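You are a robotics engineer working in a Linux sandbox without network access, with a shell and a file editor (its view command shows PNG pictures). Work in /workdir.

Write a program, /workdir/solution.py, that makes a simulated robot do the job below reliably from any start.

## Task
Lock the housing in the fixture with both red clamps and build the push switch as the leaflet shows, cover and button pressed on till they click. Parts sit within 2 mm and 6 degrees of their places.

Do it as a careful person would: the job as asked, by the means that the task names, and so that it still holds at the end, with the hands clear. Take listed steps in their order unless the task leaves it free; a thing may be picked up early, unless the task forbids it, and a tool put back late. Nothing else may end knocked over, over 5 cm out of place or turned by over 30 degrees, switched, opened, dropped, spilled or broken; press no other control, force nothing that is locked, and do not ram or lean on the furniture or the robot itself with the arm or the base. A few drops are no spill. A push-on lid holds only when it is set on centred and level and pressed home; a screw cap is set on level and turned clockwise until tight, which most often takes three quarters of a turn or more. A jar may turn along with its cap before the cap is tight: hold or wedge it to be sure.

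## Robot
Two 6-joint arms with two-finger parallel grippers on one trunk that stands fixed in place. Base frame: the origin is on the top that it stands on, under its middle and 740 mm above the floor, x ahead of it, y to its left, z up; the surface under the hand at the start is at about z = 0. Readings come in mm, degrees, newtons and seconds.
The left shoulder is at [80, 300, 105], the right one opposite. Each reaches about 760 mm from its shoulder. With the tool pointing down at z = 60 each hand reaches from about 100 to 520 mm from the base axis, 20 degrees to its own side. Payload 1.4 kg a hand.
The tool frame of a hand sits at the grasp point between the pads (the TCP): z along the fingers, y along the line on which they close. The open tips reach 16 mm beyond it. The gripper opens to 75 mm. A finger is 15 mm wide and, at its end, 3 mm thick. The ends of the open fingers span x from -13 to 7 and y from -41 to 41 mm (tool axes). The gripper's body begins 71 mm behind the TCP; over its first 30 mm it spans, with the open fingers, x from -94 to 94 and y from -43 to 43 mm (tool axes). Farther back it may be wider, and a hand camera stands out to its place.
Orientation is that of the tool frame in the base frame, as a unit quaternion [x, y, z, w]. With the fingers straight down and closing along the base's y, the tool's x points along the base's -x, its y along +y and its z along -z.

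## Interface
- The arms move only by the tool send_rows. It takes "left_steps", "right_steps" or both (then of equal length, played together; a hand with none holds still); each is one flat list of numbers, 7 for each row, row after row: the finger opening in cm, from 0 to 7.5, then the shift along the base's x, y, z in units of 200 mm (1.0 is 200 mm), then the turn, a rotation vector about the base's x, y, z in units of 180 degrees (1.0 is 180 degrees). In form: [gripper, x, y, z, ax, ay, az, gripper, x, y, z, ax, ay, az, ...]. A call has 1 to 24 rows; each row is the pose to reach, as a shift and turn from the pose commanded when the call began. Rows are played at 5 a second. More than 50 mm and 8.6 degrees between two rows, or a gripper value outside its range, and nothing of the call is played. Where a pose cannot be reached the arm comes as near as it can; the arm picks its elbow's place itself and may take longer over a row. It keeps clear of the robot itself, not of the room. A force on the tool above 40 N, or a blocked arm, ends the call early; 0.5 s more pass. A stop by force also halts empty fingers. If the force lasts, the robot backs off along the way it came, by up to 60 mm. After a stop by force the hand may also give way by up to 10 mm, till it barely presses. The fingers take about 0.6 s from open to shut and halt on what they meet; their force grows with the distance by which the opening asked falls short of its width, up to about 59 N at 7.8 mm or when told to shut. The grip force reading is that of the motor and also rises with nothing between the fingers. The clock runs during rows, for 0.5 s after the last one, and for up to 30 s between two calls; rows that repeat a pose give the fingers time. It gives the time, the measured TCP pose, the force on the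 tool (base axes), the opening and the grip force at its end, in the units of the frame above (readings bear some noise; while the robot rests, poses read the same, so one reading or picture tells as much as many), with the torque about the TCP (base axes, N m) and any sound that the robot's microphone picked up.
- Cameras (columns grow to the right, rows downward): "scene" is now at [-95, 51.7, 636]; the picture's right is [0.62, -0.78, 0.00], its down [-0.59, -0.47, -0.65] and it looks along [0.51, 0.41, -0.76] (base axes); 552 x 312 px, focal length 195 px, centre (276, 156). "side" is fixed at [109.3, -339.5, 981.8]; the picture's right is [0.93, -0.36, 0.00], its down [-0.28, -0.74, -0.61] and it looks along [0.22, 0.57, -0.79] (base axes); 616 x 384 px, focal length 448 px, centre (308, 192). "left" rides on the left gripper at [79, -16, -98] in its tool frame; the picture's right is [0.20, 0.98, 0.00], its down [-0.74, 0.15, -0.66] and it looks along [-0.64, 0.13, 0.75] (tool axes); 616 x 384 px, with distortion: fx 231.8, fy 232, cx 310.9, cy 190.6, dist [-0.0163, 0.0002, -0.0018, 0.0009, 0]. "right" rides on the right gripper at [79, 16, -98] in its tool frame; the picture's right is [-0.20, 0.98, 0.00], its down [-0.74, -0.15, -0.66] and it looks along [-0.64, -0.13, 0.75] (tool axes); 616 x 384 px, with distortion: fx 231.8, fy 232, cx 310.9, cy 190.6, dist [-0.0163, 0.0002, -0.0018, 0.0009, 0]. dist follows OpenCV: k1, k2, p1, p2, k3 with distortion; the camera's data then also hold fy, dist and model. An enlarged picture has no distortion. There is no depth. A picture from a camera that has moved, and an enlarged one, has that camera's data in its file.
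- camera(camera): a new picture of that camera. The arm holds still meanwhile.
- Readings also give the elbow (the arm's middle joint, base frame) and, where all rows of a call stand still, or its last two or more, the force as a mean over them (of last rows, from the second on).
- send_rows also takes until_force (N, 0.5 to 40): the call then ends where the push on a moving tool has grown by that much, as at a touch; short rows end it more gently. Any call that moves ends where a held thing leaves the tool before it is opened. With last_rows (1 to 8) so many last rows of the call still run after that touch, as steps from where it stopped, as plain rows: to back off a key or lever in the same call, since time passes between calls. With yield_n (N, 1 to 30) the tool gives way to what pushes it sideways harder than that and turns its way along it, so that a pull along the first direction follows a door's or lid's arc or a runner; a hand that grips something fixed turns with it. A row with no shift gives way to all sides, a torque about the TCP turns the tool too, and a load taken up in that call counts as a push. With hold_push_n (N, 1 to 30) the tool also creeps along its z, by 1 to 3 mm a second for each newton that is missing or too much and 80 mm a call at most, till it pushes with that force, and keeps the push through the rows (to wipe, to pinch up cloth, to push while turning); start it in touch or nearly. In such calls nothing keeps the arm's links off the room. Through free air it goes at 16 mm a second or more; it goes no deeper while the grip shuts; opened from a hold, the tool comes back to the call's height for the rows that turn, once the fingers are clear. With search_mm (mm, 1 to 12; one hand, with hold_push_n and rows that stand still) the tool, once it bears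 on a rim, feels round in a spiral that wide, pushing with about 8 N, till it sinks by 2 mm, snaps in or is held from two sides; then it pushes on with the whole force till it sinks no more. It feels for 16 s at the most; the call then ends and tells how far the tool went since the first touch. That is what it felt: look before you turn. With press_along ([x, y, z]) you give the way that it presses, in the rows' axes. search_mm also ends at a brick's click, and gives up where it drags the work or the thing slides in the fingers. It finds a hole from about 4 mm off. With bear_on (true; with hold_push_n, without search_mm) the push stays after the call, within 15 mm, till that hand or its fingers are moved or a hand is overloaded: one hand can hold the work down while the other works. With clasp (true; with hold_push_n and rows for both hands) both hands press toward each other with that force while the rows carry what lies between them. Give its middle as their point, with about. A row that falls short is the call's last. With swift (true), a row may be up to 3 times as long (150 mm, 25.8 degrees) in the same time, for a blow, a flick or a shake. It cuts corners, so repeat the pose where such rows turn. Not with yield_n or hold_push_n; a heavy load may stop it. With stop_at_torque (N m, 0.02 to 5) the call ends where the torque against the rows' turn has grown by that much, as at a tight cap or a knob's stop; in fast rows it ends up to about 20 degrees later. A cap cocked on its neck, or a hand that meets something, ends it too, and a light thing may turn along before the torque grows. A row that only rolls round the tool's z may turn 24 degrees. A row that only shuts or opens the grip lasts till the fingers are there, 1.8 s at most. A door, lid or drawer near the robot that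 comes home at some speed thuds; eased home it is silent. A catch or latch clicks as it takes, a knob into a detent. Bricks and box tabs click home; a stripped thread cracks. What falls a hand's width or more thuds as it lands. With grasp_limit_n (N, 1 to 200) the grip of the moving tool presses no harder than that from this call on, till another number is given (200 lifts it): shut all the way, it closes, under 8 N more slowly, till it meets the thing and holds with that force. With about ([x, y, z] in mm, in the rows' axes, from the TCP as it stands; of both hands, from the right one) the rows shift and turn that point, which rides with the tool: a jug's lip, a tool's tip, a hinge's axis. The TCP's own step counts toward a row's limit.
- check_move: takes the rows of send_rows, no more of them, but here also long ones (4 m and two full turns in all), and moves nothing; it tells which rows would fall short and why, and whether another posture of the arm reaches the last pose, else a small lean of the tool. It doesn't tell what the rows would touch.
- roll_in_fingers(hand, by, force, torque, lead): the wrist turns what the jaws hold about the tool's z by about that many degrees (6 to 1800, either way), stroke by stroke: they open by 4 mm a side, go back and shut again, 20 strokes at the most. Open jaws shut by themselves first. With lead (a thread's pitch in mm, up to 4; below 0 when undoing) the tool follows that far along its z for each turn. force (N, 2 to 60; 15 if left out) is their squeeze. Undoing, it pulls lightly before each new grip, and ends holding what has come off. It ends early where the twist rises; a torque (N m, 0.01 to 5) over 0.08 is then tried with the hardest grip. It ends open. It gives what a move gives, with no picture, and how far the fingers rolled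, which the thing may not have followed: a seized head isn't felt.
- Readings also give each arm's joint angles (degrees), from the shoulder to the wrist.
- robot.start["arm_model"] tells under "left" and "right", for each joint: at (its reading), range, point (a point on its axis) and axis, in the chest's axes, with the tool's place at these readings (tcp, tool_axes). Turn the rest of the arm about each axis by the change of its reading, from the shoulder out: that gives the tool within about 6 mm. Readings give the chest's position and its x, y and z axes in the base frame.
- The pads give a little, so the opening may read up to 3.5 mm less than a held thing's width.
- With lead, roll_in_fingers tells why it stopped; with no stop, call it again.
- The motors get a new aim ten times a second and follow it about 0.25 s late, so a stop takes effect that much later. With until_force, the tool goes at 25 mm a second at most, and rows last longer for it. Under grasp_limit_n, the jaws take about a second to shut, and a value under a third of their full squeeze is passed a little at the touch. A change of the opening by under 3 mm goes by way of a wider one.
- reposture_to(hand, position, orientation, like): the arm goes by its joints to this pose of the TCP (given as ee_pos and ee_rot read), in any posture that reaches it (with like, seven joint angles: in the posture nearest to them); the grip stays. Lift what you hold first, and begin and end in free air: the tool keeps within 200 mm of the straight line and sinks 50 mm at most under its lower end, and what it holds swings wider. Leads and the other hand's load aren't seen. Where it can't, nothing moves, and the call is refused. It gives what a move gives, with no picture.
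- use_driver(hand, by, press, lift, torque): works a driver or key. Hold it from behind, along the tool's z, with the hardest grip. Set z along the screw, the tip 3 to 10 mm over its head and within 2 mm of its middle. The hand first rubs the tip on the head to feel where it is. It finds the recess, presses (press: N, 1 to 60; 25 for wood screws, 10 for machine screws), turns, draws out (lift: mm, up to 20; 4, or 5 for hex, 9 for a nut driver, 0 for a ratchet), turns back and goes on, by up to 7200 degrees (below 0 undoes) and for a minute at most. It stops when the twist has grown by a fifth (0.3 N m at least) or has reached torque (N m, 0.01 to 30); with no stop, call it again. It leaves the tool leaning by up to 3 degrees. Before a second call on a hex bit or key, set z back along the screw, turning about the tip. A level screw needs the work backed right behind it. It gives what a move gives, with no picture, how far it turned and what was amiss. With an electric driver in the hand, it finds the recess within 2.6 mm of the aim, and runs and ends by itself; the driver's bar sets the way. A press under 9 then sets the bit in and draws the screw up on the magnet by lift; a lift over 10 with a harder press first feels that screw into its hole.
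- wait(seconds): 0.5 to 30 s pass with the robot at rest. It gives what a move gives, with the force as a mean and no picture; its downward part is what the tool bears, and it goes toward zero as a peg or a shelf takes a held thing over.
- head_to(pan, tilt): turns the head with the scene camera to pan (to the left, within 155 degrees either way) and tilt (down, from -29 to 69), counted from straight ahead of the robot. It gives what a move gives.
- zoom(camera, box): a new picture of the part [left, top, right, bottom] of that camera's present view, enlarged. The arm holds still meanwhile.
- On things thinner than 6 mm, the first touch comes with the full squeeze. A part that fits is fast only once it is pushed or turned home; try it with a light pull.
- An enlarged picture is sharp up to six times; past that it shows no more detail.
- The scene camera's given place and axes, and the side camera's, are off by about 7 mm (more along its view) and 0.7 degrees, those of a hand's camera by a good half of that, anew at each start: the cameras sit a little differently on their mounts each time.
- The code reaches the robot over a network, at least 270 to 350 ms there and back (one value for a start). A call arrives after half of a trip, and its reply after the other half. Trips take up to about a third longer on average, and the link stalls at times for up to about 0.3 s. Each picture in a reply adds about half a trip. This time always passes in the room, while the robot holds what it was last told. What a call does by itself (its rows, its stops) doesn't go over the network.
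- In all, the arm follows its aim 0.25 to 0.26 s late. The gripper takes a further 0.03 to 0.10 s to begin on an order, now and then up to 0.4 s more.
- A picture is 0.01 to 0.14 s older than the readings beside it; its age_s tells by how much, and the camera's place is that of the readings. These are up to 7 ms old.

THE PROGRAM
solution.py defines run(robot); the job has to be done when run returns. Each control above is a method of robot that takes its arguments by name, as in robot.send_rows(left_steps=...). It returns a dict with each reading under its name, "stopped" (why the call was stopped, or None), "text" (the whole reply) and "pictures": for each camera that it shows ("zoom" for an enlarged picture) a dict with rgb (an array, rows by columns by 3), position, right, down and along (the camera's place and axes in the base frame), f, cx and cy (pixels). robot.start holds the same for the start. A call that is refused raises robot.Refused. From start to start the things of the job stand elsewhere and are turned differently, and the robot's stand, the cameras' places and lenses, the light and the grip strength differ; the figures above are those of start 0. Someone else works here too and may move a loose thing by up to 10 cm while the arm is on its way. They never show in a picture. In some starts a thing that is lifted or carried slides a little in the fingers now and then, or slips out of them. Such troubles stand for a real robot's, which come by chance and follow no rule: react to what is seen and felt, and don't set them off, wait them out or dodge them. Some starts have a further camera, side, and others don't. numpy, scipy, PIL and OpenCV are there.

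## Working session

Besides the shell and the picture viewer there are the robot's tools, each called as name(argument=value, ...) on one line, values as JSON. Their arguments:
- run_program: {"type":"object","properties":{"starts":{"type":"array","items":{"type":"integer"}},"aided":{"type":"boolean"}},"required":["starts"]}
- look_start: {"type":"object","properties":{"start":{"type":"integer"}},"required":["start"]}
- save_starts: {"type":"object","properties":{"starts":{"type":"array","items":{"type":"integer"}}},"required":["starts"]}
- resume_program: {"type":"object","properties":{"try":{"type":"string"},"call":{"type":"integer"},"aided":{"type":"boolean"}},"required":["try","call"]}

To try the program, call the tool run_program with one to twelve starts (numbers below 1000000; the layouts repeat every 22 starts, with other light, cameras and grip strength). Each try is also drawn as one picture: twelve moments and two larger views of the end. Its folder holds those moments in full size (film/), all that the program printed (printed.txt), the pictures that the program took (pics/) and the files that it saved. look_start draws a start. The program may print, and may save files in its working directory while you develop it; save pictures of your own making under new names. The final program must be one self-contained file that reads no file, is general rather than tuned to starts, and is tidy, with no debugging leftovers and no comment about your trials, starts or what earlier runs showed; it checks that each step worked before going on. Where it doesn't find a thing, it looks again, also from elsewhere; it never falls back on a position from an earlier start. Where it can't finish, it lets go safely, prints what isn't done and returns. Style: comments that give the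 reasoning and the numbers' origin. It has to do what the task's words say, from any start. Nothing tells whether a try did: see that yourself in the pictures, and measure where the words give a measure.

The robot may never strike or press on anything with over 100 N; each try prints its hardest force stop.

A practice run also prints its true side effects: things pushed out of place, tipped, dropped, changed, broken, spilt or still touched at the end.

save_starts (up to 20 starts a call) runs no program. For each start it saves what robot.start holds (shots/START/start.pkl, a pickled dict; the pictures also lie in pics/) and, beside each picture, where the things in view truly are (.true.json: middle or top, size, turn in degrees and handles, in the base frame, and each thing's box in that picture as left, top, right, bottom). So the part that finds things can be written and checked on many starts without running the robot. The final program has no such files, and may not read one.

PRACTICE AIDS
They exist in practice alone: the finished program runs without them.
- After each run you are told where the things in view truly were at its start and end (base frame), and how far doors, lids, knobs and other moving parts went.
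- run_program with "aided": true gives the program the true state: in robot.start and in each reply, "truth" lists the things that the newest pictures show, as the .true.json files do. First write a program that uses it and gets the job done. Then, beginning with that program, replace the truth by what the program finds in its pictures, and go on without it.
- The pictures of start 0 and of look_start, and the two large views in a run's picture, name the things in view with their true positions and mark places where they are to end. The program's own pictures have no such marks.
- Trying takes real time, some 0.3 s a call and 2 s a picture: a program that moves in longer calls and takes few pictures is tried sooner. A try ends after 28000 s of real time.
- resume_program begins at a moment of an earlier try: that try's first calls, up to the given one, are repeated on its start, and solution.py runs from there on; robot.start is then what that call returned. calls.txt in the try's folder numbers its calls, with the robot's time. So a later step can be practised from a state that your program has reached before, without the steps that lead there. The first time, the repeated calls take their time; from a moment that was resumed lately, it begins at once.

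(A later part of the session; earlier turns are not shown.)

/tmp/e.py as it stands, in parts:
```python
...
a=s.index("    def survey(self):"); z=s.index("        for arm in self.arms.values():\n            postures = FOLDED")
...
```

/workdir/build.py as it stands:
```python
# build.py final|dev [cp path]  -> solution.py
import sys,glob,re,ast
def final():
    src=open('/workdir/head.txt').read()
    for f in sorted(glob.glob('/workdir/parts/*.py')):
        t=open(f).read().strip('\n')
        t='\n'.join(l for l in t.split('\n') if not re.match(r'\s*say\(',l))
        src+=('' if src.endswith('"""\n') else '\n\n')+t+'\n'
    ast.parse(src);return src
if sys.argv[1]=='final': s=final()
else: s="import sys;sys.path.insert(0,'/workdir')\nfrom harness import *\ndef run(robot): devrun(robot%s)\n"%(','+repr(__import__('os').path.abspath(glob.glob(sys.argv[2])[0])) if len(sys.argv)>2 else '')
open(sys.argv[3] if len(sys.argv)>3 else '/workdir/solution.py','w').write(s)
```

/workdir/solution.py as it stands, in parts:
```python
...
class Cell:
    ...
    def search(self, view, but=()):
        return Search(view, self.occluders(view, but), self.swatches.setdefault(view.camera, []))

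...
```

```bash
cd /workdir && cat parts/30_models.py parts/50_belief.py
```

```text
# ======================================================================================
# The things of the job.  Sizes were measured in close pictures of the hand cameras.
# Each frame has its origin under the middle of the thing.  In the built switch all are turned like
# the fixture: x from the left clamp to the right one, y to the back, where the teal sensor sits.
# ======================================================================================

NEST_FLOOR, NEST_TOP = 62.0, 68.7       # heights of the fixture's nest
HOUSING_TOP = 22.0
CLAMP_PIVOT = 83.0                      # from the middle of the nest


def clamp_pose(end, angle):
    """Pose in the fixture of the left (end -1) or right (+1) clamp; it is open at 0 and shut at 90."""
    return upright(end * CLAMP_PIVOT, 0, -end * angle)


def clamp_shape():
    shape = Shape(1.5)
    shape.body(box(7.8, 29.6, 2), 78, 100.2, bevel=1.2, at=shift(y=-0.9))
    nose = [(-7.9, 9.8), (-7.9, -9.9), (-4.95, -26.7), (4.95, -26.7), (7.9, -9.9), (7.9, 9.8)]
    shape.slab([(x, y, 78) for x, y in nose], 6.0)
    return shape


def fixture_shape():
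    shape = Shape(4.0)
    shape.body(box(330, 122, 8), 0, 12.2, bevel=0.5)
    shape.body(box(208, 104, 10), 50, 61.7, bevel=0.5)
    shape.body(box(146.5, 76, 6), 61.7, NEST_TOP, bevel=0.5)
    shape.pocket(box(132.8, 56.8, key=12.2), 1.5, shift(z=NEST_TOP))
    shape.body(box(32, 12, 2), 66.7, 78.7, bevel=1.5, at=shift(-30, 45))
    for y in (-1, 1):
        for x in (-1, 0, 1):
            shape.mark(disc(2.1, 12), shift(45 * x, 33.45 * y, 68.9))
        for x in (-1, 1):
            shape.mark(disc(4.05, 12), shift(92 * x, 40 * y, 62.3))
            shape.mark(disc(5, 12), shift(153 * x, 49.5 * y, 12.7))
    # Uprights, motor and cable get no edges; they only hide things and stand in the way.
    for inner, outer in ((-104, -122), (104, 126)):
        shape.solids.append(hull([(x, y * half, z) for x in (inner, outer) for y in (-1, 1)
                                  for half, z in ((47, 0), (22, 67))]))
    shape.solids += [block((-104, 104), (-38, 38), (0, 50)), block((-182, -122), (-21, 21), (18, 61)),
                     block((-172, -143), (21, 84), (24, 56)), block((-166, -150), (84, 119), (0, 46))]
    return shape


def plates_shape():
    """The arms' base plates, in the base frame.  They are the landmarks for the head camera."""
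    shape = Shape(2.5)
    for y in (-300, 300):
        shape.body(box(70, 200, 5), 0, 2, at=shift(60, y))
        for x, along in product((40, 80), (-90, -50, 50, 90)):
            shape.mark(disc(3.2, 12), shift(x, y + along, 1))
    return shape


def leaflet_shape():
    """An A3 sheet that leans back over its own foot."""
    shape = Shape(14.0)
    shape.slab([(-210, -96, 3), (210, -96, 3), (210, 51, 265), (-210, 51, 265)], 2.0)
    shape.slab([(-210, -96, 2), (210, -96, 2), (210, 96, 2), (-210, 96, 2)], 2.0)
    return shape


def housing_shape():
    shape = Shape(2.5)
    shape.body(box(132, 56, 2, key=12), 0, 8, bevel=0.5, foot=0.8)
    shape.body(box(104, 56, 2), 8, 16, bevel=0.5)
    x, _, z = shape.samples[:, :3].T
    shape.samples = shape.samples[(np.abs(x) > 50) | (np.abs(z - 8) > 1)]       # the long sides are flush there
    shape.body(box(98, 50.3), 16, HOUSING_TOP, bevel=1.0)
    shape.pocket(box(26.8, 29.8, key=6.2), 1.0, shift(0, -7, HOUSING_TOP))
    shape.pocket(disc(6.4), 1.0, shift(0, 17, HOUSING_TOP))
    for x in (-1, 1):
        shape.pocket(box(22.8, 29.8, key=6.2), 1.0, shift(34 * x, -7, HOUSING_TOP))
        shape.pocket(box(22.8, 9.8), 1.0, shift(34 * x, 17, HOUSING_TOP))
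        shape.mark(disc(2.65, 12), shift(59 * x, 18, 8.4))
    return shape


def contact_shape():
    shape = Shape(1.3)
    shape.body(box(26, 29, 0.7, key=6), 0, 25, bevel=0.6, foot=1.0)
    shape.body(disc(3.5, 16), 25, 39, bevel=0.5)
    for x in (-1, 1):
        shape.mark(box(5, 14), shift(9.5 * x, 2, 25.05))
    return shape


def terminal_shape():
    shape = Shape(1.3)
    shape.body(box(22, 29, 0.7, key=6), 0, 25, bevel=0.5, foot=1.1)
    for y in (-8, 0, 8):
        shape.mark(disc(3.05, 16), shift(2.1, y, 25))
        shape.mark(disc(1.75, 10), pose(rot_y(90), (11.4, y, 13.1)))
    return shape


def cord_grip_shape():
    shape = Shape(1.2)
    shape.body(box(22, 9, 0.8), 0, 23.5, bevel=0.5, foot=1.0)
    for end in (-1, 1):
        shape.mark(disc(2.44, 12), shift(7.5 * end, 0, 24))
        shape.mark(disc(3.1, 16), pose(rot_x(90 * end), (0, -4.55 * end, 16.8)))
    return shape


def lamp_shape():
    shape = Shape(1.2)
    shape.body(disc(6), 0, 15.5, foot=0.75)
    shape.body(disc(6), 15.5, 30, bevel=1.0)
    shape.mark(disc(5), shift(z=30))
    shape.solids.append(column(0, 0, 3, 30, 32))        # the dome shows no edge
    return shape


def cover_shape():
    shape = Shape(2.2)
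    shape.body(box(104, 56, 2), 0, 19, bevel=0.5)
    shape.mark(disc(7.05), shift(0, 17, 19))
    shape.mark(disc(4.7), shift(0, -7, 19))
    return shape


def button_shape():
    shape = Shape(1.5)
    shape.body(disc(12), 0, 15.3, bevel=2.5, foot=1.25)
    return shape


def lattice(xs, ys, zs):
    return np.array([(x, y, z) for x in np.linspace(*xs, 4) for y in np.linspace(*ys, 3) for z in zs], float)


class Kind:
    """What is known of a kind of thing.  Its tint (mean and spread of log red/green, log blue/green
    and log green, each less the bench's) shows at the coloured points; it looks the same after a
    turn by its period (0 if it is round); the grain (mm) is the step of a first, coarse search;
    the size is that of the block by which it is gripped."""

    def __init__(self, shape, tint, spreads, coloured, period, grain, size=None):
        self.shape, self.sketch = shape, shape.thinned(250)
        self.tint, self.spreads, self.coloured = tint, spreads, coloured
        self.period, self.grain, self.size = period, grain, size
        self.corners = shape.corners[ConvexHull(shape.corners).vertices]
        self.radius = np.hypot(*self.corners[:, :2].T).max()

    def rests(self):
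        """Its poses on a level surface: upright first, then on its sides and upside down.  The small
        keyed parts can also lie on their cut corner."""
        turns = [np.eye(3), rot_x(90), rot_x(180)] + [rot_y(90)] * (self.period > 0)
        turns += [rot_x(-90), rot_y(-90), *[rot_x(90) @ rot_z(45)] * int(self.radius < 25)] * (self.period == 360)
        body = self.shape.solids[0].middle
        return [pose(R, (*-(R @ body)[:2], -(self.corners @ R.T)[:, 2].min())) for R in turns]

    def leanings(self, steepest):
        """Its poses when tilted every way about its coloured middle, some 20 degrees apart."""
        turns = []
        for tilt in np.arange(0, steepest + 1, 18):
            count = max(1, round(18 * np.sin(np.radians(tilt)))) if self.period else 1
            turns += [rot_z(way) @ rot_x(tilt) @ rot_z(-way) for way in np.linspace(0, 360, count, endpoint=False)]
        return [pose(R, -R @ self.coloured.mean(0)) for R in turns]


WHITE, RED = (0.14, -0.16, 0.55), (1.0, -0.12, -0.6)
SHEET = np.array([(x, -96 + 147 * t, 3 + 262 * t) for x in np.linspace(-195, 195, 7) for t in np.linspace(0.05, 0.95, 6)])
KINDS = {
    "fixture": Kind(fixture_shape(), (-0.95, -0.18, 0.17), (0.3, 0.08, 0.5), lattice((-40, -20), (43, 47), [76]), 360, 8),
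    "leaflet": Kind(leaflet_shape(), WHITE, (0.05, 0.05, 0.5), SHEET, 360, 16),
    "clamp": Kind(clamp_shape(), RED, (0.3, 0.12, 0.5), lattice((-2, 2), (-12, 12), [83, 95]), 360, 2),
    "housing": Kind(housing_shape(), (0.12, -0.09, 0.1), (0.05, 0.05, 0.5),
                    lattice((-56, 56), (-24, 24), [7]), 360, 3, (132, 56, 16)),
    "contact unit": Kind(contact_shape(), (0.11, -0.09, -0.8), (0.08, 0.09, 0.4),
                         lattice((-9, 9), (-11, 11), [4, 14]), 360, 2, (26, 29, 25)),
    "orange terminal": Kind(terminal_shape(), (0.8, -0.6, -0.35), (0.17, 0.17, 0.5),
                            lattice((-8, 8), (-11, 11), [4, 20]), 360, 2, (22, 29, 25)),
    "green terminal": Kind(terminal_shape(), (-0.47, -0.6, -0.05), (0.15, 0.15, 0.5),
                           lattice((-8, 8), (-11, 11), [4, 20]), 360, 2, (22, 29, 25)),
    "cord grip": Kind(cord_grip_shape(), (0.14, -0.14, 0.3), (0.05, 0.05, 0.35),
                      lattice((-8, 8), (-2, 2), [4, 20]), 180, 1.5, (22, 9, 23.5)),
    "lamp": Kind(lamp_shape(), (0.48, -1.05, 0.15), (0.14, 0.35, 0.4),
                 lattice((-2, 2), (-2, 2), [21, 28]), 0, 1.5, (11.6, 11.6, 32)),
    "cover": Kind(cover_shape(), WHITE, (0.05, 0.05, 0.3), lattice((-46, 46), (-23, 23), [4, 15]), 360, 3, (104, 56, 19)),
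    "button": Kind(button_shape(), RED, (0.3, 0.12, 0.5), lattice((-7, 7), (-6, 6), [4, 11]), 0, 2, (24, 24, 14)),
}
# ======================================================================================
# What the robot believes.  One Kalman filter holds the arms' errors, the cameras' mounts and the
# poses of all things, so each picture both places what it shows and calibrates the arm that took it.
# ======================================================================================

# Rough masses of the links as (link, middle of mass, kg); only the pattern of their moments counts.
MASSES = ((1, (0, 0, 130), 1.2), (2, (130, 0, 50), 0.9), (3, (20, 0, -50), 0.4), (4, (0, 0, -20), 0.4), (5, (-10, 0, -70), 0.7))
DRIFT = spread(1.8, 1.8, 1.8, 0.5, 0.5, 0.5)        # what offsets and sag leave unexplained at the tool


def error_terms(side, joints):
    """True less read joint angles are this matrix times the arm's errors: an offset for each joint,
    a sag in proportion to the moment of gravity (N m) for the second to fifth, and a tilt of the
    whole arm, which acts like a turn of the shoulder or the wrist as the arm swings round."""
    frames = link_frames(side, joints)
    terms = np.tile(np.eye(6, 12), np.shape(joints)[:-1] + (1, 1))
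    terms[..., [1, 4], 10:] = frames[0][..., :2, :2]
    for j in range(1, 5):
        axis = frames[j][..., :3, JOINT_AXES[j]]
        for link, middle, mass in MASSES[j - 1:]:
            lever = (frames[link] @ (*middle, 1))[..., :3] - frames[j][..., :3, 3]
            terms[..., j, 5 + j] += 0.00981 * mass * (lever[..., 0] * axis[..., 1] - lever[..., 1] * axis[..., 0])
    return terms


def level_spread(T, along, up, lean, turn):
    """Covariance, in its own frame, of a thing at T whose errors are told in level axes."""
    A = adjoint(inv(pose(T[:3, :3])))
    return A @ spread(along, along, up, lean, lean, turn) @ A.T


class Belief:
    """A tree of frames.  Each has a pose in its parent and an uncertain twist in its own axes."""

    def __init__(self):
        self.P = np.zeros((0, 0))
        self.rows, self.value, self.parent = {}, {}, {}
        self.read = {}          # each arm's joint angles as read, and the head's pose as given

    def put(self, name, value, covariance, parent=None):
        if name not in self.rows:
            self.rows[name] = slice(len(self.P), len(self.P) + len(covariance))
            self.P = np.pad(self.P, (0, len(covariance)))
        rows = self.rows[name]
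        self.P[rows] = self.P[:, rows] = 0
        self.P[rows, rows] = covariance
        self.value[name], self.parent[name] = value, parent

    def add_arm(self, side, joints, camera):
        self.read[side] = joints
        self.put(side, np.zeros(12), spread(1.2, 1.8, 1.8, 2.5, 2, 2, 0.15, 0.3, 0.5, 0.5, 0.9, 0.4))
        self.put(side + " tool", np.eye(4), DRIFT, side)
        self.put(side + " camera", camera, spread(3, 3, 4, 0.4, 0.4, 0.4), side + " tool")

    def loosen(self, name, covariance):
        self.P[self.rows[name], self.rows[name]] += covariance

    def arm_moved(self, side, joints):
        """The drift of one posture tells little of another 60 degrees away, and each move adds to it."""
        travel = norm(joints - self.read[side])
        keep = np.exp(-travel / 60 - 0.01 * min(travel, 1))
        self.read[side], name = joints, side + " tool"
        self.value[name] = from_twist(keep * to_twist(self.value[name]))
        self.P[self.rows[name]] *= keep
        self.P[:, self.rows[name]] *= keep
        self.loosen(name, (1 - keep ** 2) * DRIFT)

    def bias(self, side, joints):
        return error_terms(side, joints) @ self.value[side]

    def frame(self, name):
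        """Pose in the base frame, and how its twist depends on the filter's state."""
        J = np.zeros((6, len(self.P)))
        if name in (None, "head"):
            return self.read.get(name, np.eye(4)), J
        if name in SIDES:
            terms = error_terms(name, self.read[name])
            *links, T = link_frames(name, self.read[name] + terms @ self.value[name])
            turns = np.array([adjoint(inv(T) @ link)[:, 3 + axis] for link, axis in zip(links, JOINT_AXES)])
            J[:, self.rows[name]] = turns.T @ terms
            return T, J
        T, J = self.frame(self.parent[name])
        J = adjoint(inv(self.value[name])) @ J
        J[:, self.rows[name]] = np.eye(6)
        return T @ self.value[name], J

    def pose(self, name):
        return self.frame(name)[0]

    def relative(self, origin, name):
        (A, JA), (B, JB) = self.frame(origin), self.frame(name)
        T = inv(A) @ B
        return T, JB - adjoint(inv(T)) @ JA

    def doubt(self, origin, name):
        """Covariance of a frame's twist as seen from another."""
        J = self.relative(origin, name)[1]
        return J @ self.P @ J.T

    def attach(self, name, parent):
        """From now on the frame rides with another parent."""
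        self.value[name], J = self.relative(parent, name)
        self.parent[name] = parent
        A = np.eye(len(self.P))
        A[self.rows[name]] = J
        self.P = A @ self.P @ A.T

    def observe(self, origin, name, T, information, pull, floor):
        """Take in that a frame lies at T (base frame) if the origin is where it is believed to be.
        The floor is the covariance of the error that no amount of information removes."""
        J = self.relative(origin, name)[1]
        pull = pull + information @ to_twist(inv(self.pose(name)) @ T)
        gain = self.P @ J.T @ np.linalg.inv(np.eye(6) + information @ (J @ self.P @ J.T + floor))
        change = gain @ pull
        self.P -= gain @ information @ J @ self.P
        self.P = (self.P + self.P.T) / 2
        for key, rows in self.rows.items():
            self.value[key] = self.value[key] + change[rows] if key in SIDES else self.value[key] @ from_twist(change[rows])
```

```bash
cd /workdir && cat parts/75_finding.py
```

```text
# ======================================================================================
# Finding things.  The head camera gives hints; a hand camera checks each from close by, and looks
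# behind whatever hides the bench from the head.
# ======================================================================================

Hint = namedtuple("Hint", "quality place")
FAIR = 1.25         # a fit's quality goes up to 2; it is mostly over this if true and under 1.1 if not
OVERLOOKED = 0.15   # the chance that a part in plain view is missed


class Finder(Cell):
    def __init__(self, robot):
        super().__init__(robot)
        self.order = list(SIDES)        # the arm nearer to the fixture comes first
        self.calibrated, self.pan = set(), 0
        self.patience = 60              # how many more searching looks the job may take
        self.hints = {kind: [] for kind in PARTS.values()}
        self.visited = {kind: [] for kind in PARTS.values()}
        self.bench = np.zeros(GRID.shape[:2], bool)     # where bare bench was seen
        self.unseen = np.ones(GRID.shape[:2])           # how likely a missing part is to lie there
        self.lost, self.tumbled = {}, set()             # the last poses of lost parts; those found far turned from that

    def in_range(self, points):
        """Loose things lie round the fixture, in front of the panel and not much beyond an arm's length."""
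        normal, distance = self.wall()
        from_shoulder = np.hypot(points[..., 0] - 60, np.abs(points[..., 1]) - 300)
        near = "fixture" not in self.known or np.linalg.norm(points - self.pose("fixture")[:3, 3], axis=-1) < 620
        return near & (points[..., 0] > -120) & (from_shoulder < 820) & (points @ normal < distance)

    def freedom(self, view, name, level=True):
        """How a thing may differ from a guess T, as seen by this camera: level on the bench, or anyhow on the fixture."""
        def covariance(T):
            if level:
                self.belief.put(name, T, level_spread(T, 100, 0.3, 0.1 if tilt_of(T) < 1 else 1.5, 30))
            else:
                self.belief.put(name, inv(self.pose("fixture")) @ T, level_spread(T, 30, 8, 12, 20), "fixture")
            return self.belief.doubt(view.camera, name)
        return covariance

    def adopt(self, view, name, fit, level=True):
        self.freedom(view, name, level)(fit.guess)
        self.belief.observe(view.camera, name, fit.T, fit.information, fit.pull, fit_floor(view, name, fit.T))
        view.T = self.pose(view.camera)
        self.known.add(name)

    # ---- From the head ------------------------------------------------------------------

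    def overview(self):
        """The head camera's view, put together from nine enlarged pictures.  Each has its own
        exposure, so it is matched to the plain picture."""
        self.robot.head_to(pan=self.pan, tilt=62)
        plain = self.robot.camera(camera="scene")["pictures"]["scene"]["rgb"]
        height, width = np.array(plain.shape[:2]) // 3
        tiles = []
        for top, left in product(height * np.arange(3), width * np.arange(3)):
            frame = [int(v) for v in (left, top, left + width, top + height)]
            tile = self.robot.zoom(camera="scene", box=frame)["pictures"]["zoom"]
            small = cv2.resize(tile["rgb"], (width, height), interpolation=cv2.INTER_AREA)
            gain = np.median((plain[top:top + height, left:left + width] + 1.0) / (small + 1.0), (0, 1))
            tiles.append({**tile, "rgb": np.clip(tile["rgb"] * gain, 0, 255).astype(np.uint8)})
        view = View({**tiles[0], "rgb": np.vstack([np.hstack([tile["rgb"] for tile in tiles[k:k + 3]]) for k in (0, 3, 6)])})
        view.camera, self.belief.read["head"] = "scene camera", view.given
        return view

    def calibrate_head(self, view):
        """Find how the head camera truly sits, from where it sees the arms' base plates."""
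        self.belief.put(view.camera, np.eye(4), spread(6, 6, 9, 0.5, 0.5, 0.5), "head")
        doubt, others = self.belief.doubt(view.camera, None), STAND[:-2] + self.solids()[len(STAND):]
        starts = [shift(x, y) for x, y in product((-10, 0, 10), repeat=2)]
        fit = max((fit_shape([view], plates_shape(), np.eye(4), doubt, others, T, 5) for T in starts), key=merit_of)
        say("plates", round(fit.support, 2), fmt(fit.T))
        if fit.support > 0.5:
            self.belief.observe(view.camera, None, fit.T, fit.information, fit.pull, spread(1, 1, 1, 0.2, 0.2, 0.1))
        view.T = self.pose(view.camera)

    def find_furniture(self, search, name):
        """The fixture is found by its teal sensor, the leaflet by its white sheet, which faces the robot
        from behind the fixture.  Both have many like edges side by side, so the fit is started afresh
        from all round the first result."""
        def allowed(points):
            if name == "fixture":
                return self.in_range(points) & (np.hypot(*points[:, :2].T) < 800)
            across, behind, _ = apply(inv(self.pose("fixture")), points).T
            return (np.abs(across) < 550) & (np.abs(behind - 300) < 200)

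        view, kind, fits = search.view, KINDS[name], []
        for place in search.patches(kind, kind.coloured[:, 2].mean(), (350, 0), 750, allowed)[:3]:
            facing = np.degrees(np.arctan2(place[1], place[0])) - 90
            reach, turns = (130, (facing - 70, facing + 70)) if name == "leaflet" else (8, None)
            fits.append(search.locate(kind, place, reach, [np.eye(4)], self.freedom(view, name), turns))
        fit = max(filter(None, fits), key=lambda fit: fit.quality, default=None)
        if fit and fit.quality > 1.0:
            guess, step = fit.guess, 0.6 * kind.grain
            doubt, steps = self.freedom(view, name)(guess), list(product((-step, 0, step), repeat=3))
            for _ in range(2):
                starts = [fit.T @ upright(x, y, np.degrees(turn / kind.radius)) for x, y, turn in steps]
                fit = max((fit_shape([view], kind.sketch, guess, doubt, search.others, T, step / 2) for T in starts),
                          key=merit_of)
            say("plates", name, fit.support)
            fit.guess = guess
            self.adopt(view, name, fit)
            search.others = self.occluders(view)

    def spots(self, search, kind, height, middle, reach, count):
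        """Where the best patches of its colour put a part.  If its sides are in shade, they lie on its top."""
        view, patches = search.view, search.patches(kind, height, middle, reach, self.in_range)[:count]
        tops = [view.on_plane(view.project(patch), kind.size[2]) for patch in patches]
        return patches + [top for top, patch in zip(tops, patches) if norm((top - patch)[:2]) > max(0.45 * kind.radius, 7)]

    def note_hints(self, search, middle, reach, within):
        """Note where the missing parts may lie, and what was seen of the bench within so many mm."""
        view = search.view
        for name in {PARTS[name]: name for name in PARTS if name not in self.known}.values():
            kind, hints = kind_of(name), self.hints[PARTS[name]]
            for place in self.spots(search, kind, kind.coloured[:, 2].mean(), middle, reach, 5):
                fit = search.locate(kind, place, 0.45 * kind.radius, [np.eye(4)], self.freedom(view, name))
                if fit and fit.quality > 0.85:
                    hints.append(Hint(fit.quality, apply(fit.T, kind.coloured.mean(0))))
            hints.sort(key=lambda hint: -hint.quality)
            hints[:] = [hint for k, hint in enumerate(hints)
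                        if all(norm(hint.place - better.place) > 15 for better in hints[:k])][:4]
            say('hints', name, [(round(q, 2), np.round(p[:2])) for q, p in hints])
        cells = GRID.reshape(-1, 3) + (0, 0, 8)
        seen = (search.in_sight(cells) & (np.linalg.norm(cells - view.eye, axis=1) < within)).reshape(self.unseen.shape)
        self.bench |= seen & (sample_image(search.bench, view.project(GRID)) > 0.5) & self.in_range(GRID)
        self.unseen[ndimage.binary_erosion(seen)] *= OVERLOOKED

    def look_round(self):
        """Look from the head once more.  What it has missed it may miss again, so this rules out no place for good."""
        for arm in self.arms.values():
            self.park(arm)
        view, least = self.overview(), np.minimum(self.unseen, OVERLOOKED)
        view.T = self.pose(view.camera)
        self.note_hints(self.search(view), self.pose("fixture")[:3, 3], 560, 1300)
        self.unseen = np.maximum(self.unseen, least)

    def find_work(self):
        """Turn the head until it has seen the fixture and the leaflet, and note hints of the parts."""
        for self.pan in (0, 35, -35, 70, -70):
            view = self.overview()
            self.calibrate_head(view)
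            search = self.search(view)
            for name in ("fixture", "leaflet"):
                if name not in self.known and (name == "fixture" or "fixture" in self.known):
                    self.find_furniture(search, name)
            if "leaflet" in self.known:
                break
        else:
            raise Setback("the fixture or the leaflet is not to be seen")
        middle = self.pose("fixture")[:3, 3]
        self.order.sort(key=lambda side: norm(middle - shoulder(side)))
        self.unseen = 1 / (1 + (np.linalg.norm(GRID - middle, axis=2) / 550) ** 6)
        self.note_hints(search, middle, 560, 1300)

    def survey(self):
        """Fold the arms and find the work.  Then swing them outward, as far as the back panel allows,
        and look at what they hid."""
        for arm in self.arms.values():
            arm.set_fingers(4)      # the work is as yet unseen, and nearly shut fingers sweep less room
            self.park(arm)
        self.find_work()
        for arm in self.arms.values():
            postures = FOLDED + np.outer(np.arange(0, 56, 5) * SIDES[arm.side], np.eye(6)[0])
            normal, distance = self.wall()
            # 90 mm are left for what hangs on the panel, such as the row of sockets.
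            clear = (carried(tool_frame(arm.side, postures), hand_balls(FULL_OPENING, arm.mount)) @ normal).max(1) < distance - 90
            arm.parked = postures[max(clear.cumprod().sum() - 1, 0)]
            self.park(arm)
        if any(sum(hint.quality > FAIR for hint in self.hints[kind]) < list(PARTS.values()).count(kind) for kind in self.hints):
            self.look_round()
        for name, end in CLAMPS.items():
            self.belief.put(name, clamp_pose(end, 0), spread(0.3, 0.3, 0.3, 0.1, 0.1, 3), "fixture")
            self.known.add(name)

    # ---- From a hand --------------------------------------------------------------------

    def call_on(self, arm):
        """Give an arm the floor.  The first time, it learns its errors from views of the fixture."""
        self.park(self.arms[OTHER[arm.side]])
        if arm.side in self.calibrated:
            return
        arm.get_in_step()
        self.calibrate_camera(arm)
        used = []
        for x, distance in ((0, 280), (-70, 190), (70, 190), (0, 190)):
            target = apply(self.pose("fixture"), (x, 0, NEST_TOP))
            postures = self.viewpoints(arm, target, distance, self.known - {"leaflet"})[:12]
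            if self.travel_to_any(arm, sorted(postures, key=lambda q: -min([norm(q - other) for other in used] + [50]))):
                used.append(arm.joints)
                self.look(arm, "fixture", *CLAMPS, *["leaflet"] * (distance > 200))
        self.calibrated.add(arm.side)

    def travel_to_any(self, arm, postures):
        for posture in postures[:3]:
            route = self.route(arm, posture)
            if route is not None:
                self.take(arm, route)
                return True
        return False

    def sees_well(self, arm, place, distance):
        camera = self.pose(arm.camera)
        ray = apply(inv(camera), place)
        sight = unit(camera[:3, 3] - place)[2]
        hand = [solid.moved(arm.T) for solid in finger_solids(arm.opening)]
        return (norm(ray) < 1.5 * distance and (np.abs(ray[:2]) < (0.9 * ray[2], 0.55 * ray[2])).all() and 0.7 < sight < 0.98
                and not hidden(place + lattice((-25, 25), (-25, 25), [30]), camera[:3, 3], self.solids([arm.side]) + hand).any())

    def go_and_see(self, place, distance, afresh=False):
        """Bring a hand camera to see a place.  Gives its arm, or None."""
        for side in self.order:
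            arm = self.arms[side]
            if not afresh and side in self.calibrated and self.sees_well(arm, place, distance):
                return arm
            if len(self.viewpoints(arm, place, distance)):
                self.call_on(arm)
                postures = self.viewpoints(arm, place, distance)
                if self.travel_to_any(arm, [q for q in postures if not afresh or norm(q - arm.joints) > 25]):
                    return arm
        return None

    def inspect(self, arm, name, place):
        """Look closely at a place.  Gives whether the part lies there, upright or else in another rest."""
        kind = kind_of(name)
        reach = 35 + kind.radius
        view = arm.picture(place + lattice((-reach, reach), (-reach, reach), (-10, 15)))
        search, fits = self.search(view), []
        upright_rest, *other_rests = kind.rests()
        for rests, handicap in (([upright_rest], 0), (other_rests, 0.1)):
            height = np.mean([apply(rest, kind.coloured)[:, 2] for rest in rests])
            patches = [(patch, 0.45 * kind.radius) for patch in self.spots(search, kind, height, place, reach, 2)]
            if all(norm((patch - place)[:2]) > 20 for patch, _ in patches):     # glare may have washed its colour out
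                patches.append((place, 20))
            for patch, leeway in patches:
                fit = search.locate(kind, patch, leeway, rests, self.freedom(view, name))
                say("inspect", name, np.round(patch), len(rests), fit and (round(fit.support, 2), round(fit.quality, 2), fmt(fit.T)))
                if fit and fit.support > 0.45 and search.in_sight(apply(fit.T, kind.corners)).mean() > 0.5:
                    fits.append((fit.quality - handicap, fit))
            quality, fit = max(fits, key=lambda entry: entry[0], default=(0, None))
            if quality > 1.55:
                break
        if quality > 1.15:
            self.adopt(view, name, fit)
        return quality > 1.15

    def check_hint(self, name):
        """Follow the best hint of a part, from another side if it has been there before."""
        kind = PARTS[name]
        quality, place = hint = self.hints[kind][0]
        visits = sum(norm(place - other) < 25 for other in self.visited[kind])
        self.visited[kind].append(place)
        likely = visits < 2 and all(solid.distance(place) > 2 for solid in self.solids(SIDES))
        arm = likely and self.go_and_see(place, 190, afresh=visits > 0)
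        del self.hints[kind][0]
        if arm and self.inspect(arm, name, place):
            if norm((self.pose(name)[:3, 3] - place)[:2]) > 25:     # it may have been its twin beside it
                self.hints[kind].insert(0, hint)
        elif arm and quality > FAIR:
            self.suspect(place)         # someone has moved it
            self.note_hints(self.search(arm.picture()), place, 160, 520)

    def landing(self, start, way, above):
        """The point of a downward ray that is so many mm higher than where it meets the bench or a known body."""
        points = start - np.outer(np.arange(start[2]), way) / way[2]
        clear = np.min([solid.distance(points) for solid in self.solids(SIDES)], 0) > 0
        return points[max(clear.cumprod().sum() - int(above), 0)]

    def fits_on_top(self, view, name, target, reach):
        """Fits of a lost part in its seat, on its rim, and tilted anyhow on whatever lies round a target.
        The long, flat parts neither turn far nor roll over in a short fall."""
        kind, seat, yaw = kind_of(name), SEATS[name], yaw_of(self.lost[name])
        search = Rummage(view, self.occluders(view), self.swatches.setdefault(view.camera, []), kind)
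        freedom, solids = self.freedom(view, name, level=False), self.solids(SIDES)
        fits = [search.refine(kind, self.seat(name, 0, z), freedom) for z in np.linspace(seat.z, seat.gates[0], 4)]
        fits = [fit for fit in fits if (inv(self.seat(name)) @ fit.T)[2, 3] > -4]
        steepest, turns = (54, (yaw - 45, yaw + 45)) if kind.radius > 40 else (180, None)
        patches = search.patches(kind, target[2], target, reach, self.in_range)[:3]
        for place in [target] + [self.landing(view.eye, patch - view.eye, 11) for patch in patches]:
            fit = search.locate(kind, place, 0.45 * kind.radius, shift(z=place[2]) @ kind.leanings(steepest), freedom, turns)
            # What is made up of the fixture's own edges would lie inside it.
            if fit and all(solid.distance(apply(fit.T, (0, 0, kind.size[2] / 2))) > 0 for solid in solids):
                fits.append(fit)
        return fits

    def rummage(self, name, scatter):
        """Look for a part round where it was lost, allowing that it lies on the fixture or leans on it.
        Among so many edges, a find has to be borne out from a second place."""
        kind, last = kind_of(name), self.lost[name]
        target = self.landing(np.r_[last[:2, 3] + self.random.normal(0, scatter, 2), 140], (0, 0, -1), 11)
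        arm, reach = self.go_and_see(target, 190, afresh=True), 60 + kind.radius
        if arm is None:
            return
        view = arm.picture(target + lattice((-reach, reach), (-reach, reach), [0]))
        self.measure(view, "fixture")
        view.T = self.pose(view.camera)
        fit = max(self.fits_on_top(view, name, target, reach), key=lambda fit: fit.quality, default=None)
        if fit is None or fit.quality < 1.1:
            return
        place = apply(fit.T, kind.coloured.mean(0))
        if apply(fit.T, kind.corners)[:, 2].min() > 6 or not self.inspect(arm, name, place):
            self.adopt(view, name, fit, level=False)
            arm = self.go_and_see(place + (0, 0, 15), 160, afresh=True)
            if arm and not self.look(arm, SEATS[name].base, name)[1]:
                self.known.discard(name)
            elif max(tilt_of(inv(last) @ fit.T), (kind.period == 360) * abs(yaw_of(inv(last) @ fit.T))) > 45:
                self.tumbled.add(name)

    def explore(self):
        """Look at the stretch of bench where a missing part is likeliest to lie."""
        cells = GRID.reshape(-1, 3) + (0, 0, 1)
        covered = np.min([solid.distance(cells) for solid in self.solids(SIDES)], 0).reshape(self.unseen.shape) < 0
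        near_bench = ndimage.binary_dilation(self.bench, iterations=8)
        weight = ndimage.gaussian_filter(self.unseen * (near_bench & self.in_range(GRID) & ~covered), 2.5) * ~covered
        target = GRID[np.unravel_index(weight.argmax(), weight.shape)]
        say("explore", target, weight.max())
        self.unseen[np.linalg.norm(GRID - target, axis=2) < 50] *= 0.4
        arm = self.go_and_see(target, 260, afresh=True)
        if arm:
            self.note_hints(self.search(arm.picture()), target, 260, 520)

    def find(self, name):
        """Search until a part is found.  The surest hint of any missing part is followed first, so that
        one part is not taken for another.  Without hints the hands explore, and once the head looks again;
        for a part that was lost, every third look is at what it may have fallen on."""
        searches = 0
        while name not in self.known:
            hinted = [other for other in PARTS if other not in self.known and self.hints[PARTS[other]]]
            if hinted:
                self.check_hint(max(hinted, key=lambda other: self.hints[PARTS[other]][0].quality))
            elif searches < 15 and self.patience > 0:
                searches, self.patience = searches + 1, self.patience - 1
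                if name in self.lost and searches % 3 == 1:
                    self.rummage(name, min(10 * (searches - 1), 50))
                else:
                    (self.look_round if searches == 3 else self.explore)()
            else:
                self.visited[PARTS[name]].clear()
                raise Setback(f"the {name} is not to be found")

    def lose(self, name):
        """The part is not where it was believed to be, but is most likely near."""
        place, kind = self.pose(name)[:3, 3] * (1, 1, 0), PARTS[name]
        self.known.discard(name)
        self.tumbled.discard(name)
        self.lost[name] = self.pose(name)
        self.hints[kind], self.visited[kind] = [Hint(FAIR + 0.1, place + (0, 0, 12))], []
        self.unseen[:] = 0.02
        self.suspect(place)

    def suspect(self, place):
        """A part that was moved or dropped lies within about 100 mm."""
        self.unseen += np.exp(-0.5 * np.square(np.linalg.norm(GRID - place, axis=2) / 100))
```

```bash
cd /workdir && cat parts/40_fit.py parts/45_search.py
```

```text
# ======================================================================================
# Fitting shapes to pictures
# ======================================================================================

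def sample_image(image, uv):
    """Bilinear look-up at an array of pixel positions of any shape."""
    flat = np.asarray(uv, np.float32).reshape(-1, 2)
    padded = np.resize(flat, ((len(flat) // 1024 + 1) * 1024, 2)).reshape(-1, 1024, 2)
    values = cv2.remap(image, padded, None, cv2.INTER_LINEAR, borderMode=cv2.BORDER_REPLICATE)
    return values.reshape(padded.shape[0] * 1024, -1)[:len(flat)].reshape(uv.shape[:-1] + image.shape[2:])


class View:
    """A picture without distortion, and the camera's pose T in the frame that we work in."""

    def __init__(self, picture):
        self.f, self.centre = float(picture["f"]), np.array([picture["cx"], picture["cy"]], float)
        rgb = np.ascontiguousarray(picture["rgb"][..., :3])
        if "dist" in picture:
            (cx, cy), fy = self.centre, picture["fy"]
            rgb = cv2.undistort(rgb, np.array([[self.f, 0, cx], [0, fy, cy], [0, 0, 1]]),
                                np.array(picture["dist"], float), None,
                                np.array([[self.f, 0, cx], [0, self.f, cy], [0, 0, 1]]))
        self.centre -= 0.5          # the given centre counts from the first pixel's corner
        self.rgb = rgb
        self.smooth = cv2.GaussianBlur(rgb.astype(np.float32), (0, 0), 0.7)
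        self.size = np.array(rgb.shape[1::-1])
        axes = np.array([picture["right"], picture["down"], picture["along"]], float).T
        self.given = pose(Rotation.from_matrix(axes).as_matrix(), picture["position"])
        self.T = self.given

    @property
    def eye(self):
        return self.T[:3, 3]

    def pixels(self, in_camera):
        return self.centre + self.f * in_camera[..., :2] / np.maximum(in_camera[..., 2:], 1.0)

    def project(self, points):
        return self.pixels(apply(inv(self.T), points))

    def inside(self, uv, border=2):
        return ((uv > border) & (uv < self.size - 1 - border)).all(-1)

    def on_plane(self, uv, z):
        """Where the rays through these pixels meet the level plane at height z."""
        xy = (np.asarray(uv, float) - self.centre) / self.f
        ray = np.concatenate([xy, np.ones_like(xy[..., :1])], -1) @ self.T[:3, :3].T
        return self.eye + ray * ((z - self.eye[2]) / np.minimum(ray[..., 2:], -1e-3))

    def edges_of(self, shape, T, seen):
        """For the chosen samples of a shape at T: pixel, unit normal in the picture, the normal
        shift per twist of the shape, and the length that each stands for, in pixels."""
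        M = inv(self.T) @ T
        s = shape.samples[seen]
        P, D = apply(M, s[:, :3]), s[:, 3:6] @ M[:3, :3].T
        z = np.maximum(P[:, 2:], 1.0)
        tangent = self.f * (D[:, :2] - P[:, :2] / z * D[:, 2:]) / z
        normal = unit(tangent[:, ::-1] * [-1, 1])
        gradient = (self.f / z * np.c_[normal, -(normal * P[:, :2] / z).sum(1)]) @ M[:3, :3]
        jacobian = np.c_[gradient, np.radians(np.cross(s[:, :3], gradient))]
        return self.pixels(P), normal, jacobian, np.linalg.norm(tangent, axis=1) * s[:, 14]

    def nearest_edges(self, uv, normal, scale):
        """Search along each normal.  Gives the mean offset of the picture's edges there, weighted by
        their contrast and by a bell of the given width, and how sure (0 to 1) that there is one."""
        reach = int(np.ceil(3 * scale)) + 2
        t = np.arange(-reach - 1, reach + 2, dtype=float)
        line = uv[:, None] + t[:, None] * normal[:, None]
        aside = 1.2 * normal[:, None, ::-1] * [1, -1]
        profile = sum(sample_image(self.smooth, line + k * aside) for k in (-1, 0, 1)) / 3
        slope = np.linalg.norm(profile[:, 2:] - profile[:, :-2], axis=2)
        left, mid, right = slope[:, :-2], slope[:, 1:-1], slope[:, 2:]
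        where = t[2:-2] + np.clip(0.5 * (right - left) / np.maximum(2 * mid - left - right, 1e-6), -0.5, 0.5)
        contrast = np.maximum(mid - 3, 0) / (profile[:, 2:-2].mean(2) + 40)     # 3 grey levels are grain
        peak = (mid >= left) & (mid > right) & (mid > 0.4 * ndimage.maximum_filter1d(mid, 9))   # no halos
        strength = peak * contrast ** 2 / (contrast ** 2 + 0.07 ** 2)
        weight = strength * np.exp(-0.5 * (where / scale) ** 2)
        total = weight.sum(1)
        return (weight * where).sum(1) / (total + 1e-9), np.minimum(total, 1.0)


class Fit:
    """A fitted pose T, the information that the pictures alone gave on it, the share of the
    shape's visible edges that were found (support) and their length in pixels.  The merit is the
    support, less a little for the surprise: the squared sigmas that it lies from the expected pose."""

    def __init__(self, T, information, pull, support, length, surprise):
        self.T, self.information, self.pull = T, information, pull
        self.support, self.length, self.merit = support, length, support - 0.003 * surprise


def merit_of(fit):
    return fit.merit


def seen_samples(view, shape, T, others):
    return shape.visible(view.eye, T, others) & view.inside(view.project(apply(T, shape.samples[:, :3])), 3)


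def fit_shape(views, shape, expected, covariance, others=(), start=None, capture=1.5):
    """Move the shape until its edges lie on those of the pictures.  It is drawn toward the expected
    pose by the covariance (of a twist in its own frame); the search narrows from capture (mm)
    to under a pixel."""
    T = expected if start is None else start
    prior = np.linalg.inv(covariance)
    for stage in (0, 0, 0.15, 0.3, 0.45, 0.6, 0.7, 0.8, 0.9, 1, 1, 1, 1):
        information, pull, found, length = np.zeros((6, 6)), np.zeros(6), 0.0, 1e-9
        for view in views:
            seen = seen_samples(view, shape, T, others)
            if seen.sum() < 3:
                continue
            wide = np.clip(capture * view.f / norm(view.eye - T[:3, 3]), 1.0, 14.0)
            scale = wide ** (1 - stage) * 0.8 ** stage
            uv, normal, J, span = view.edges_of(shape, T, seen)
            offset, sure = view.nearest_edges(uv, normal, scale)
            # Errors along an edge are alike, so 25 pixels of it count as one measurement.
            w = sure * span / 25 / (0.5 * scale) ** 2
            information += J.T @ (J * w[:, None])
            pull += J.T @ (w * offset)
            found, length = found + sure @ span, length + span.sum()
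        step = np.linalg.solve(information + prior, pull - prior @ to_twist(inv(expected) @ T))
        T = T @ from_twist(step)
    offset = to_twist(inv(expected) @ T)
    return Fit(T, information, pull - information @ step, found / length, length, offset @ prior @ offset)

# ======================================================================================
# Searching pictures
# ======================================================================================

GRID = np.stack(np.broadcast_arrays(np.arange(-120, 880, 20)[:, None], np.arange(-1100, 1100, 20), 0.0), -1)    # on the bench
BENCH_TINT = np.array([-0.15, 0.15, 4.9])       # log red/green, log blue/green and log green of the bench in plain light


class Search:
    """Finds things on a level surface in one view: their colour suggests places, a coarse
    comparison of edges and colours gives the turn, and the fit has the last word."""

    def __init__(self, view, others, swatches):
        """The swatches are the tints that this camera has seen at the bench's level; this view's are added."""
        self.view, self.others, self.fields, self.maps = view, others, {}, {}
        log = np.log(view.smooth + 8)
        tint = np.dstack([log[..., 0] - log[..., 1], log[..., 2] - log[..., 1], log[..., 1]])
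        near = GRID[np.linalg.norm(GRID - (250, 0, 0), axis=2) < 600] + (0, 0, 1)
        swatches += list(sample_image(tint, view.project(near[self.in_sight(near)])))
        # The bench is the reference for colour, which takes out the light and the camera's cast.
        # Whatever these are, it is the bluest of the large surfaces.
        seen = np.array(swatches + [BENCH_TINT] * 3)
        usual = seen[np.argsort(seen[:, 1] - seen[:, 0])[int(0.85 * len(seen))]]
        for _ in range(4):
            usual = seen[np.linalg.norm((seen - usual)[:, :2], axis=1) < 0.05].mean(0)
        sparse = tint[::4, ::4].reshape(-1, 3)
        bench = sparse[np.linalg.norm((sparse - usual)[:, :2], axis=1) < 0.08]
        self.tint = tint - np.float32(np.median(bench, 0) if len(bench) > 200 else usual)
        self.bench = self.likeness((0, 0, -0.2), (0.04, 0.04, 0.6))

    def likeness(self, tint, spreads):
        d = (self.tint - np.float32(tint)) / np.float32(spreads)
        return np.exp(-np.square(np.einsum("ijk,ijk->ij", d, d) / 9))      # flat-topped, ends at 3 spreads

    def colour(self, kind):
        if kind not in self.maps:
            self.maps[kind] = self.likeness(kind.tint, kind.spreads) * (1 - self.bench)
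        return self.maps[kind]

    def ridges(self, pixels):
        """Edges as vectors at twice their normal's angle, spread over about so many pixels."""
        level = max(0, int(round(2 * np.log2(pixels))))
        if level not in self.fields:
            blur = 0.6 * 2 ** (level / 2)
            log = np.log(cv2.GaussianBlur(self.view.smooth, (0, 0), blur) + 30)
            gx, gy = (cv2.Sobel(log, cv2.CV_32F, *order, scale=blur / 8) for order in ((1, 0), (0, 1)))
            xx, yy, xy = (np.einsum("ijk,ijk->ij", a, b) for a, b in ((gx, gx), (gy, gy), (gx, gy)))
            self.fields[level] = np.dstack([xx - yy, 2 * xy]) / (xx + yy + 0.04 ** 2)[..., None]
        return self.fields[level]

    def in_sight(self, points):
        seen = self.view.inside(self.view.project(points))
        seen[seen] = ~hidden(points[seen], self.view.eye, self.others)
        return seen

    def patches(self, kind, height, middle, reach, allowed):
        """Middles of the patches of the kind's colour that have bench round them, the best first.
        They are sought at this height, within reach of a middle, where the test allows."""
        step = 1.5 * kind.grain
        xs = np.arange(-reach, reach + step, step)
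        points = np.stack(np.broadcast_arrays(middle[0] + xs[:, None], middle[1] + xs, height), -1)
        uv = self.view.project(points)
        value = sample_image(self.colour(kind), uv)
        strong = value > 0.2
        strong[strong] = allowed(points[strong]) & self.in_sight(points[strong])
        size = max(1, np.ptp(kind.coloured[:, 0]) / 5 / step)
        value = ndimage.gaussian_filter(value * strong, size)
        bench = ndimage.uniform_filter(sample_image(self.bench, uv) * self.view.inside(uv), int(3.5 * kind.radius / step))
        peaks = np.argwhere((value == ndimage.maximum_filter(value, int(4 * size + 3))) & (value > 0.1) & (bench > 0.1))
        return [points[i, j] for i, j in sorted(peaks, key=lambda ij: -(value * np.minimum(bench, 0.6))[tuple(ij)])]

    def slide(self, kind, T, reach):
        """Try the thing at T and on a level grid round it.  Gives the best score (up to 1) and pose."""
        view, shape = self.view, kind.sketch
        seen = seen_samples(view, shape, T, self.others)
        if seen.sum() < 6:
            return 0.0, T
        _, normal, _, span = view.edges_of(shape, T, seen)
        steps = kind.grain * np.arange(-np.ceil(reach / kind.grain), np.ceil(reach / kind.grain) + 1)
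        moves = np.stack(np.broadcast_arrays(steps[:, None], steps, 0), -1).reshape(-1, 1, 3)

        def under(image, points):
            return sample_image(image, view.pixels(apply(inv(view.T), points) + moves @ view.T[:3, :3]))

        pixels = kind.grain * view.f / norm(view.eye - T[:3, 3])
        doubled = np.c_[normal[:, 0] ** 2 - normal[:, 1] ** 2, 2 * normal[:, 0] * normal[:, 1]]
        edges = (under(self.ridges(pixels), apply(T, shape.samples[seen, :3])) * doubled).sum(2) @ span / span.sum()
        score = 0.5 * edges
        # Its own colour should show inside it, and the bench round its outline; what is hidden counts half.
        inside = apply(T, kind.coloured)
        outline = cv2.convexHull(view.project(apply(T, kind.corners)).astype(np.float32))[:, 0]
        outline = np.concatenate([outline + t * (np.roll(outline, 1, 0) - outline) for t in (0.25, 0.75)])
        around = view.on_plane(outline + 2.5 * pixels * unit(outline - outline.mean(0)), 0)
        for weight, image, points in ((0.3, self.colour(kind), inside), (0.2, self.bench, around)):
            score += weight * np.where(self.in_sight(points), under(image, points), 0.5).mean(1)
        best = np.argmax(score)
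        return score[best], shift(*moves[best, 0]) @ T

    def refine(self, kind, T, covariance):
        """Fit a thing from a guess.  The fit's quality is its support plus its score."""
        fit = fit_shape([self.view], kind.shape, T, covariance(T), self.others, capture=kind.grain)
        fit.guess, fit.quality = T, fit.support + self.slide(kind, fit.T, 0)[0]
        return fit

    def locate(self, kind, place, reach, rests, covariance, turns=None):
        """Best fit of a thing whose colour is near this place, in any of these rests, and at any turn
        unless their range is given."""
        step = min(20, np.degrees(1.5 * kind.grain / kind.radius))
        trials = []
        for k, rest in enumerate(rests):
            first, last = turns or (0, kind.period if tilt_of(rest) < 1 else 360)
            for yaw in np.linspace(first, last, max(1, int((last - first) / step)), endpoint=False):
                T = upright(0, 0, yaw) @ rest
                T = shift(*(place - apply(T, kind.coloured).mean(0))[:2]) @ T
                trials.append((*self.slide(kind, T, reach), k, yaw))
        trials.sort(key=lambda trial: -trial[0])
        fits, tried, most = [], [], max(4, len(rests) // 5)
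        for score, T, k, yaw in trials:
            fresh = all(k != j or abs(wrap(yaw - y)) > 35 for j, y in tried)
            if fresh and len(fits) < most and score > 0.8 * trials[0][0] > 0.36:
                tried.append((k, yaw))
                fits.append(self.refine(kind, T, covariance))
        return max(fits, key=lambda fit: fit.quality, default=None)


class Rummage(Search):
    """A search for one kind of thing on top of others.  Any other colour counts as its background,
    and since its height is not known, nothing is taken to hide that."""

    def __init__(self, view, others, swatches, kind):
        super().__init__(view, others, swatches)
        self.bench = 1 - self.colour(kind)

    def in_sight(self, points):
        return self.view.inside(self.view.project(points))
```

```bash
cd /workdir && python3 build.py final && python3 - <<'E'
import ast,re,collections
s=open('solution.py').read();t=ast.parse(s)
names=collections.Counter(re.findall(r'[A-Za-z_]\w*',re.sub(r'""".*?"""|#.*?\n','\n',s,flags=re.S)))
defs=set()
for n in ast.walk(t):
    if isinstance(n,(ast.FunctionDef,ast.ClassDef)): defs.add(n.name)
    if isinstance(n,ast.Name) and isinstance(n.ctx,ast.Store): defs.add(n.id)
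    if isinstance(n,ast.Attribute) and isinstance(n.ctx,ast.Store): defs.add(n.attr)
    if isinstance(n,ast.arg): defs.add(n.arg)
print('once',[d for d in defs if names[d]<2])
# unused locals
for f in ast.walk(t):
    if isinstance(f,ast.FunctionDef):
        st={n.id for n in ast.walk(f) if isinstance(n,ast.Name) and isinstance(n.ctx,ast.Store)}|{a.arg for a in f.args.args}
        ld={n.id for n in ast.walk(f) if isinstance(n,ast.Name) and isinstance(n.ctx,ast.Load)}
        u=st-ld-{'_','self'}
        if u: print(f.name,u)
L=s.split('\n');print(len(L),max(map(len,L)),[i for i,l in enumerate(L) if len(l)>130])
print([l for l in L if re.search(r'say\(|fmt\(|open\(|pickle|import ',l)])
print(re.findall(r'\n{4,}',s).__len__())
E
grep -n "fit_shape(" solution.py | cut -c1-120; python3 -m pyflakes solution.py 2>&1 | head; python3 -m pycodestyle --max-line-length=130 solution.py 2>&1 | head
```

```text
once ['attach']
push {'name'}
2633 130 []
['from collections import namedtuple', 'from contextlib import suppress', 'from itertools import product', 'import cv2', 'import numpy as np', 'from scipy import ndimage', 'from scipy.sparse import csgraph', 'from scipy.spatial import ConvexHull', 'from scipy.spatial.transform import Rotation']
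0
731:def fit_shape(views, shape, expected, covariance, others=(), start=None, capture=1.5):
858:        fit = fit_shape([self.view], kind.shape, T, covariance(T), self.others, capture=kind.grain)
1471:        fit = max((fit_shape([view], finger_shape(arm.opening), arm.T, doubt, start=T, capture=2.5) for T in starts
1492:        best = max((fit_shape([view], kind.shape, expected, doubt, others, start, capture) for start in starts), ke
1498:                best = max(best, fit_shape([view], kind.shape, expected, doubt, others, start, kind.grain), key=mer
1617:        fit = max((fit_shape([view], plates_shape(), np.eye(4), doubt, others, T, 5) for T in starts), key=merit_of
1643:                fit = max((fit_shape([view], kind.sketch, guess, doubt, search.others, T, step / 2) for T in starts
python3.13: No module named pyflakes
python3.13: No module named pycodestyle
```

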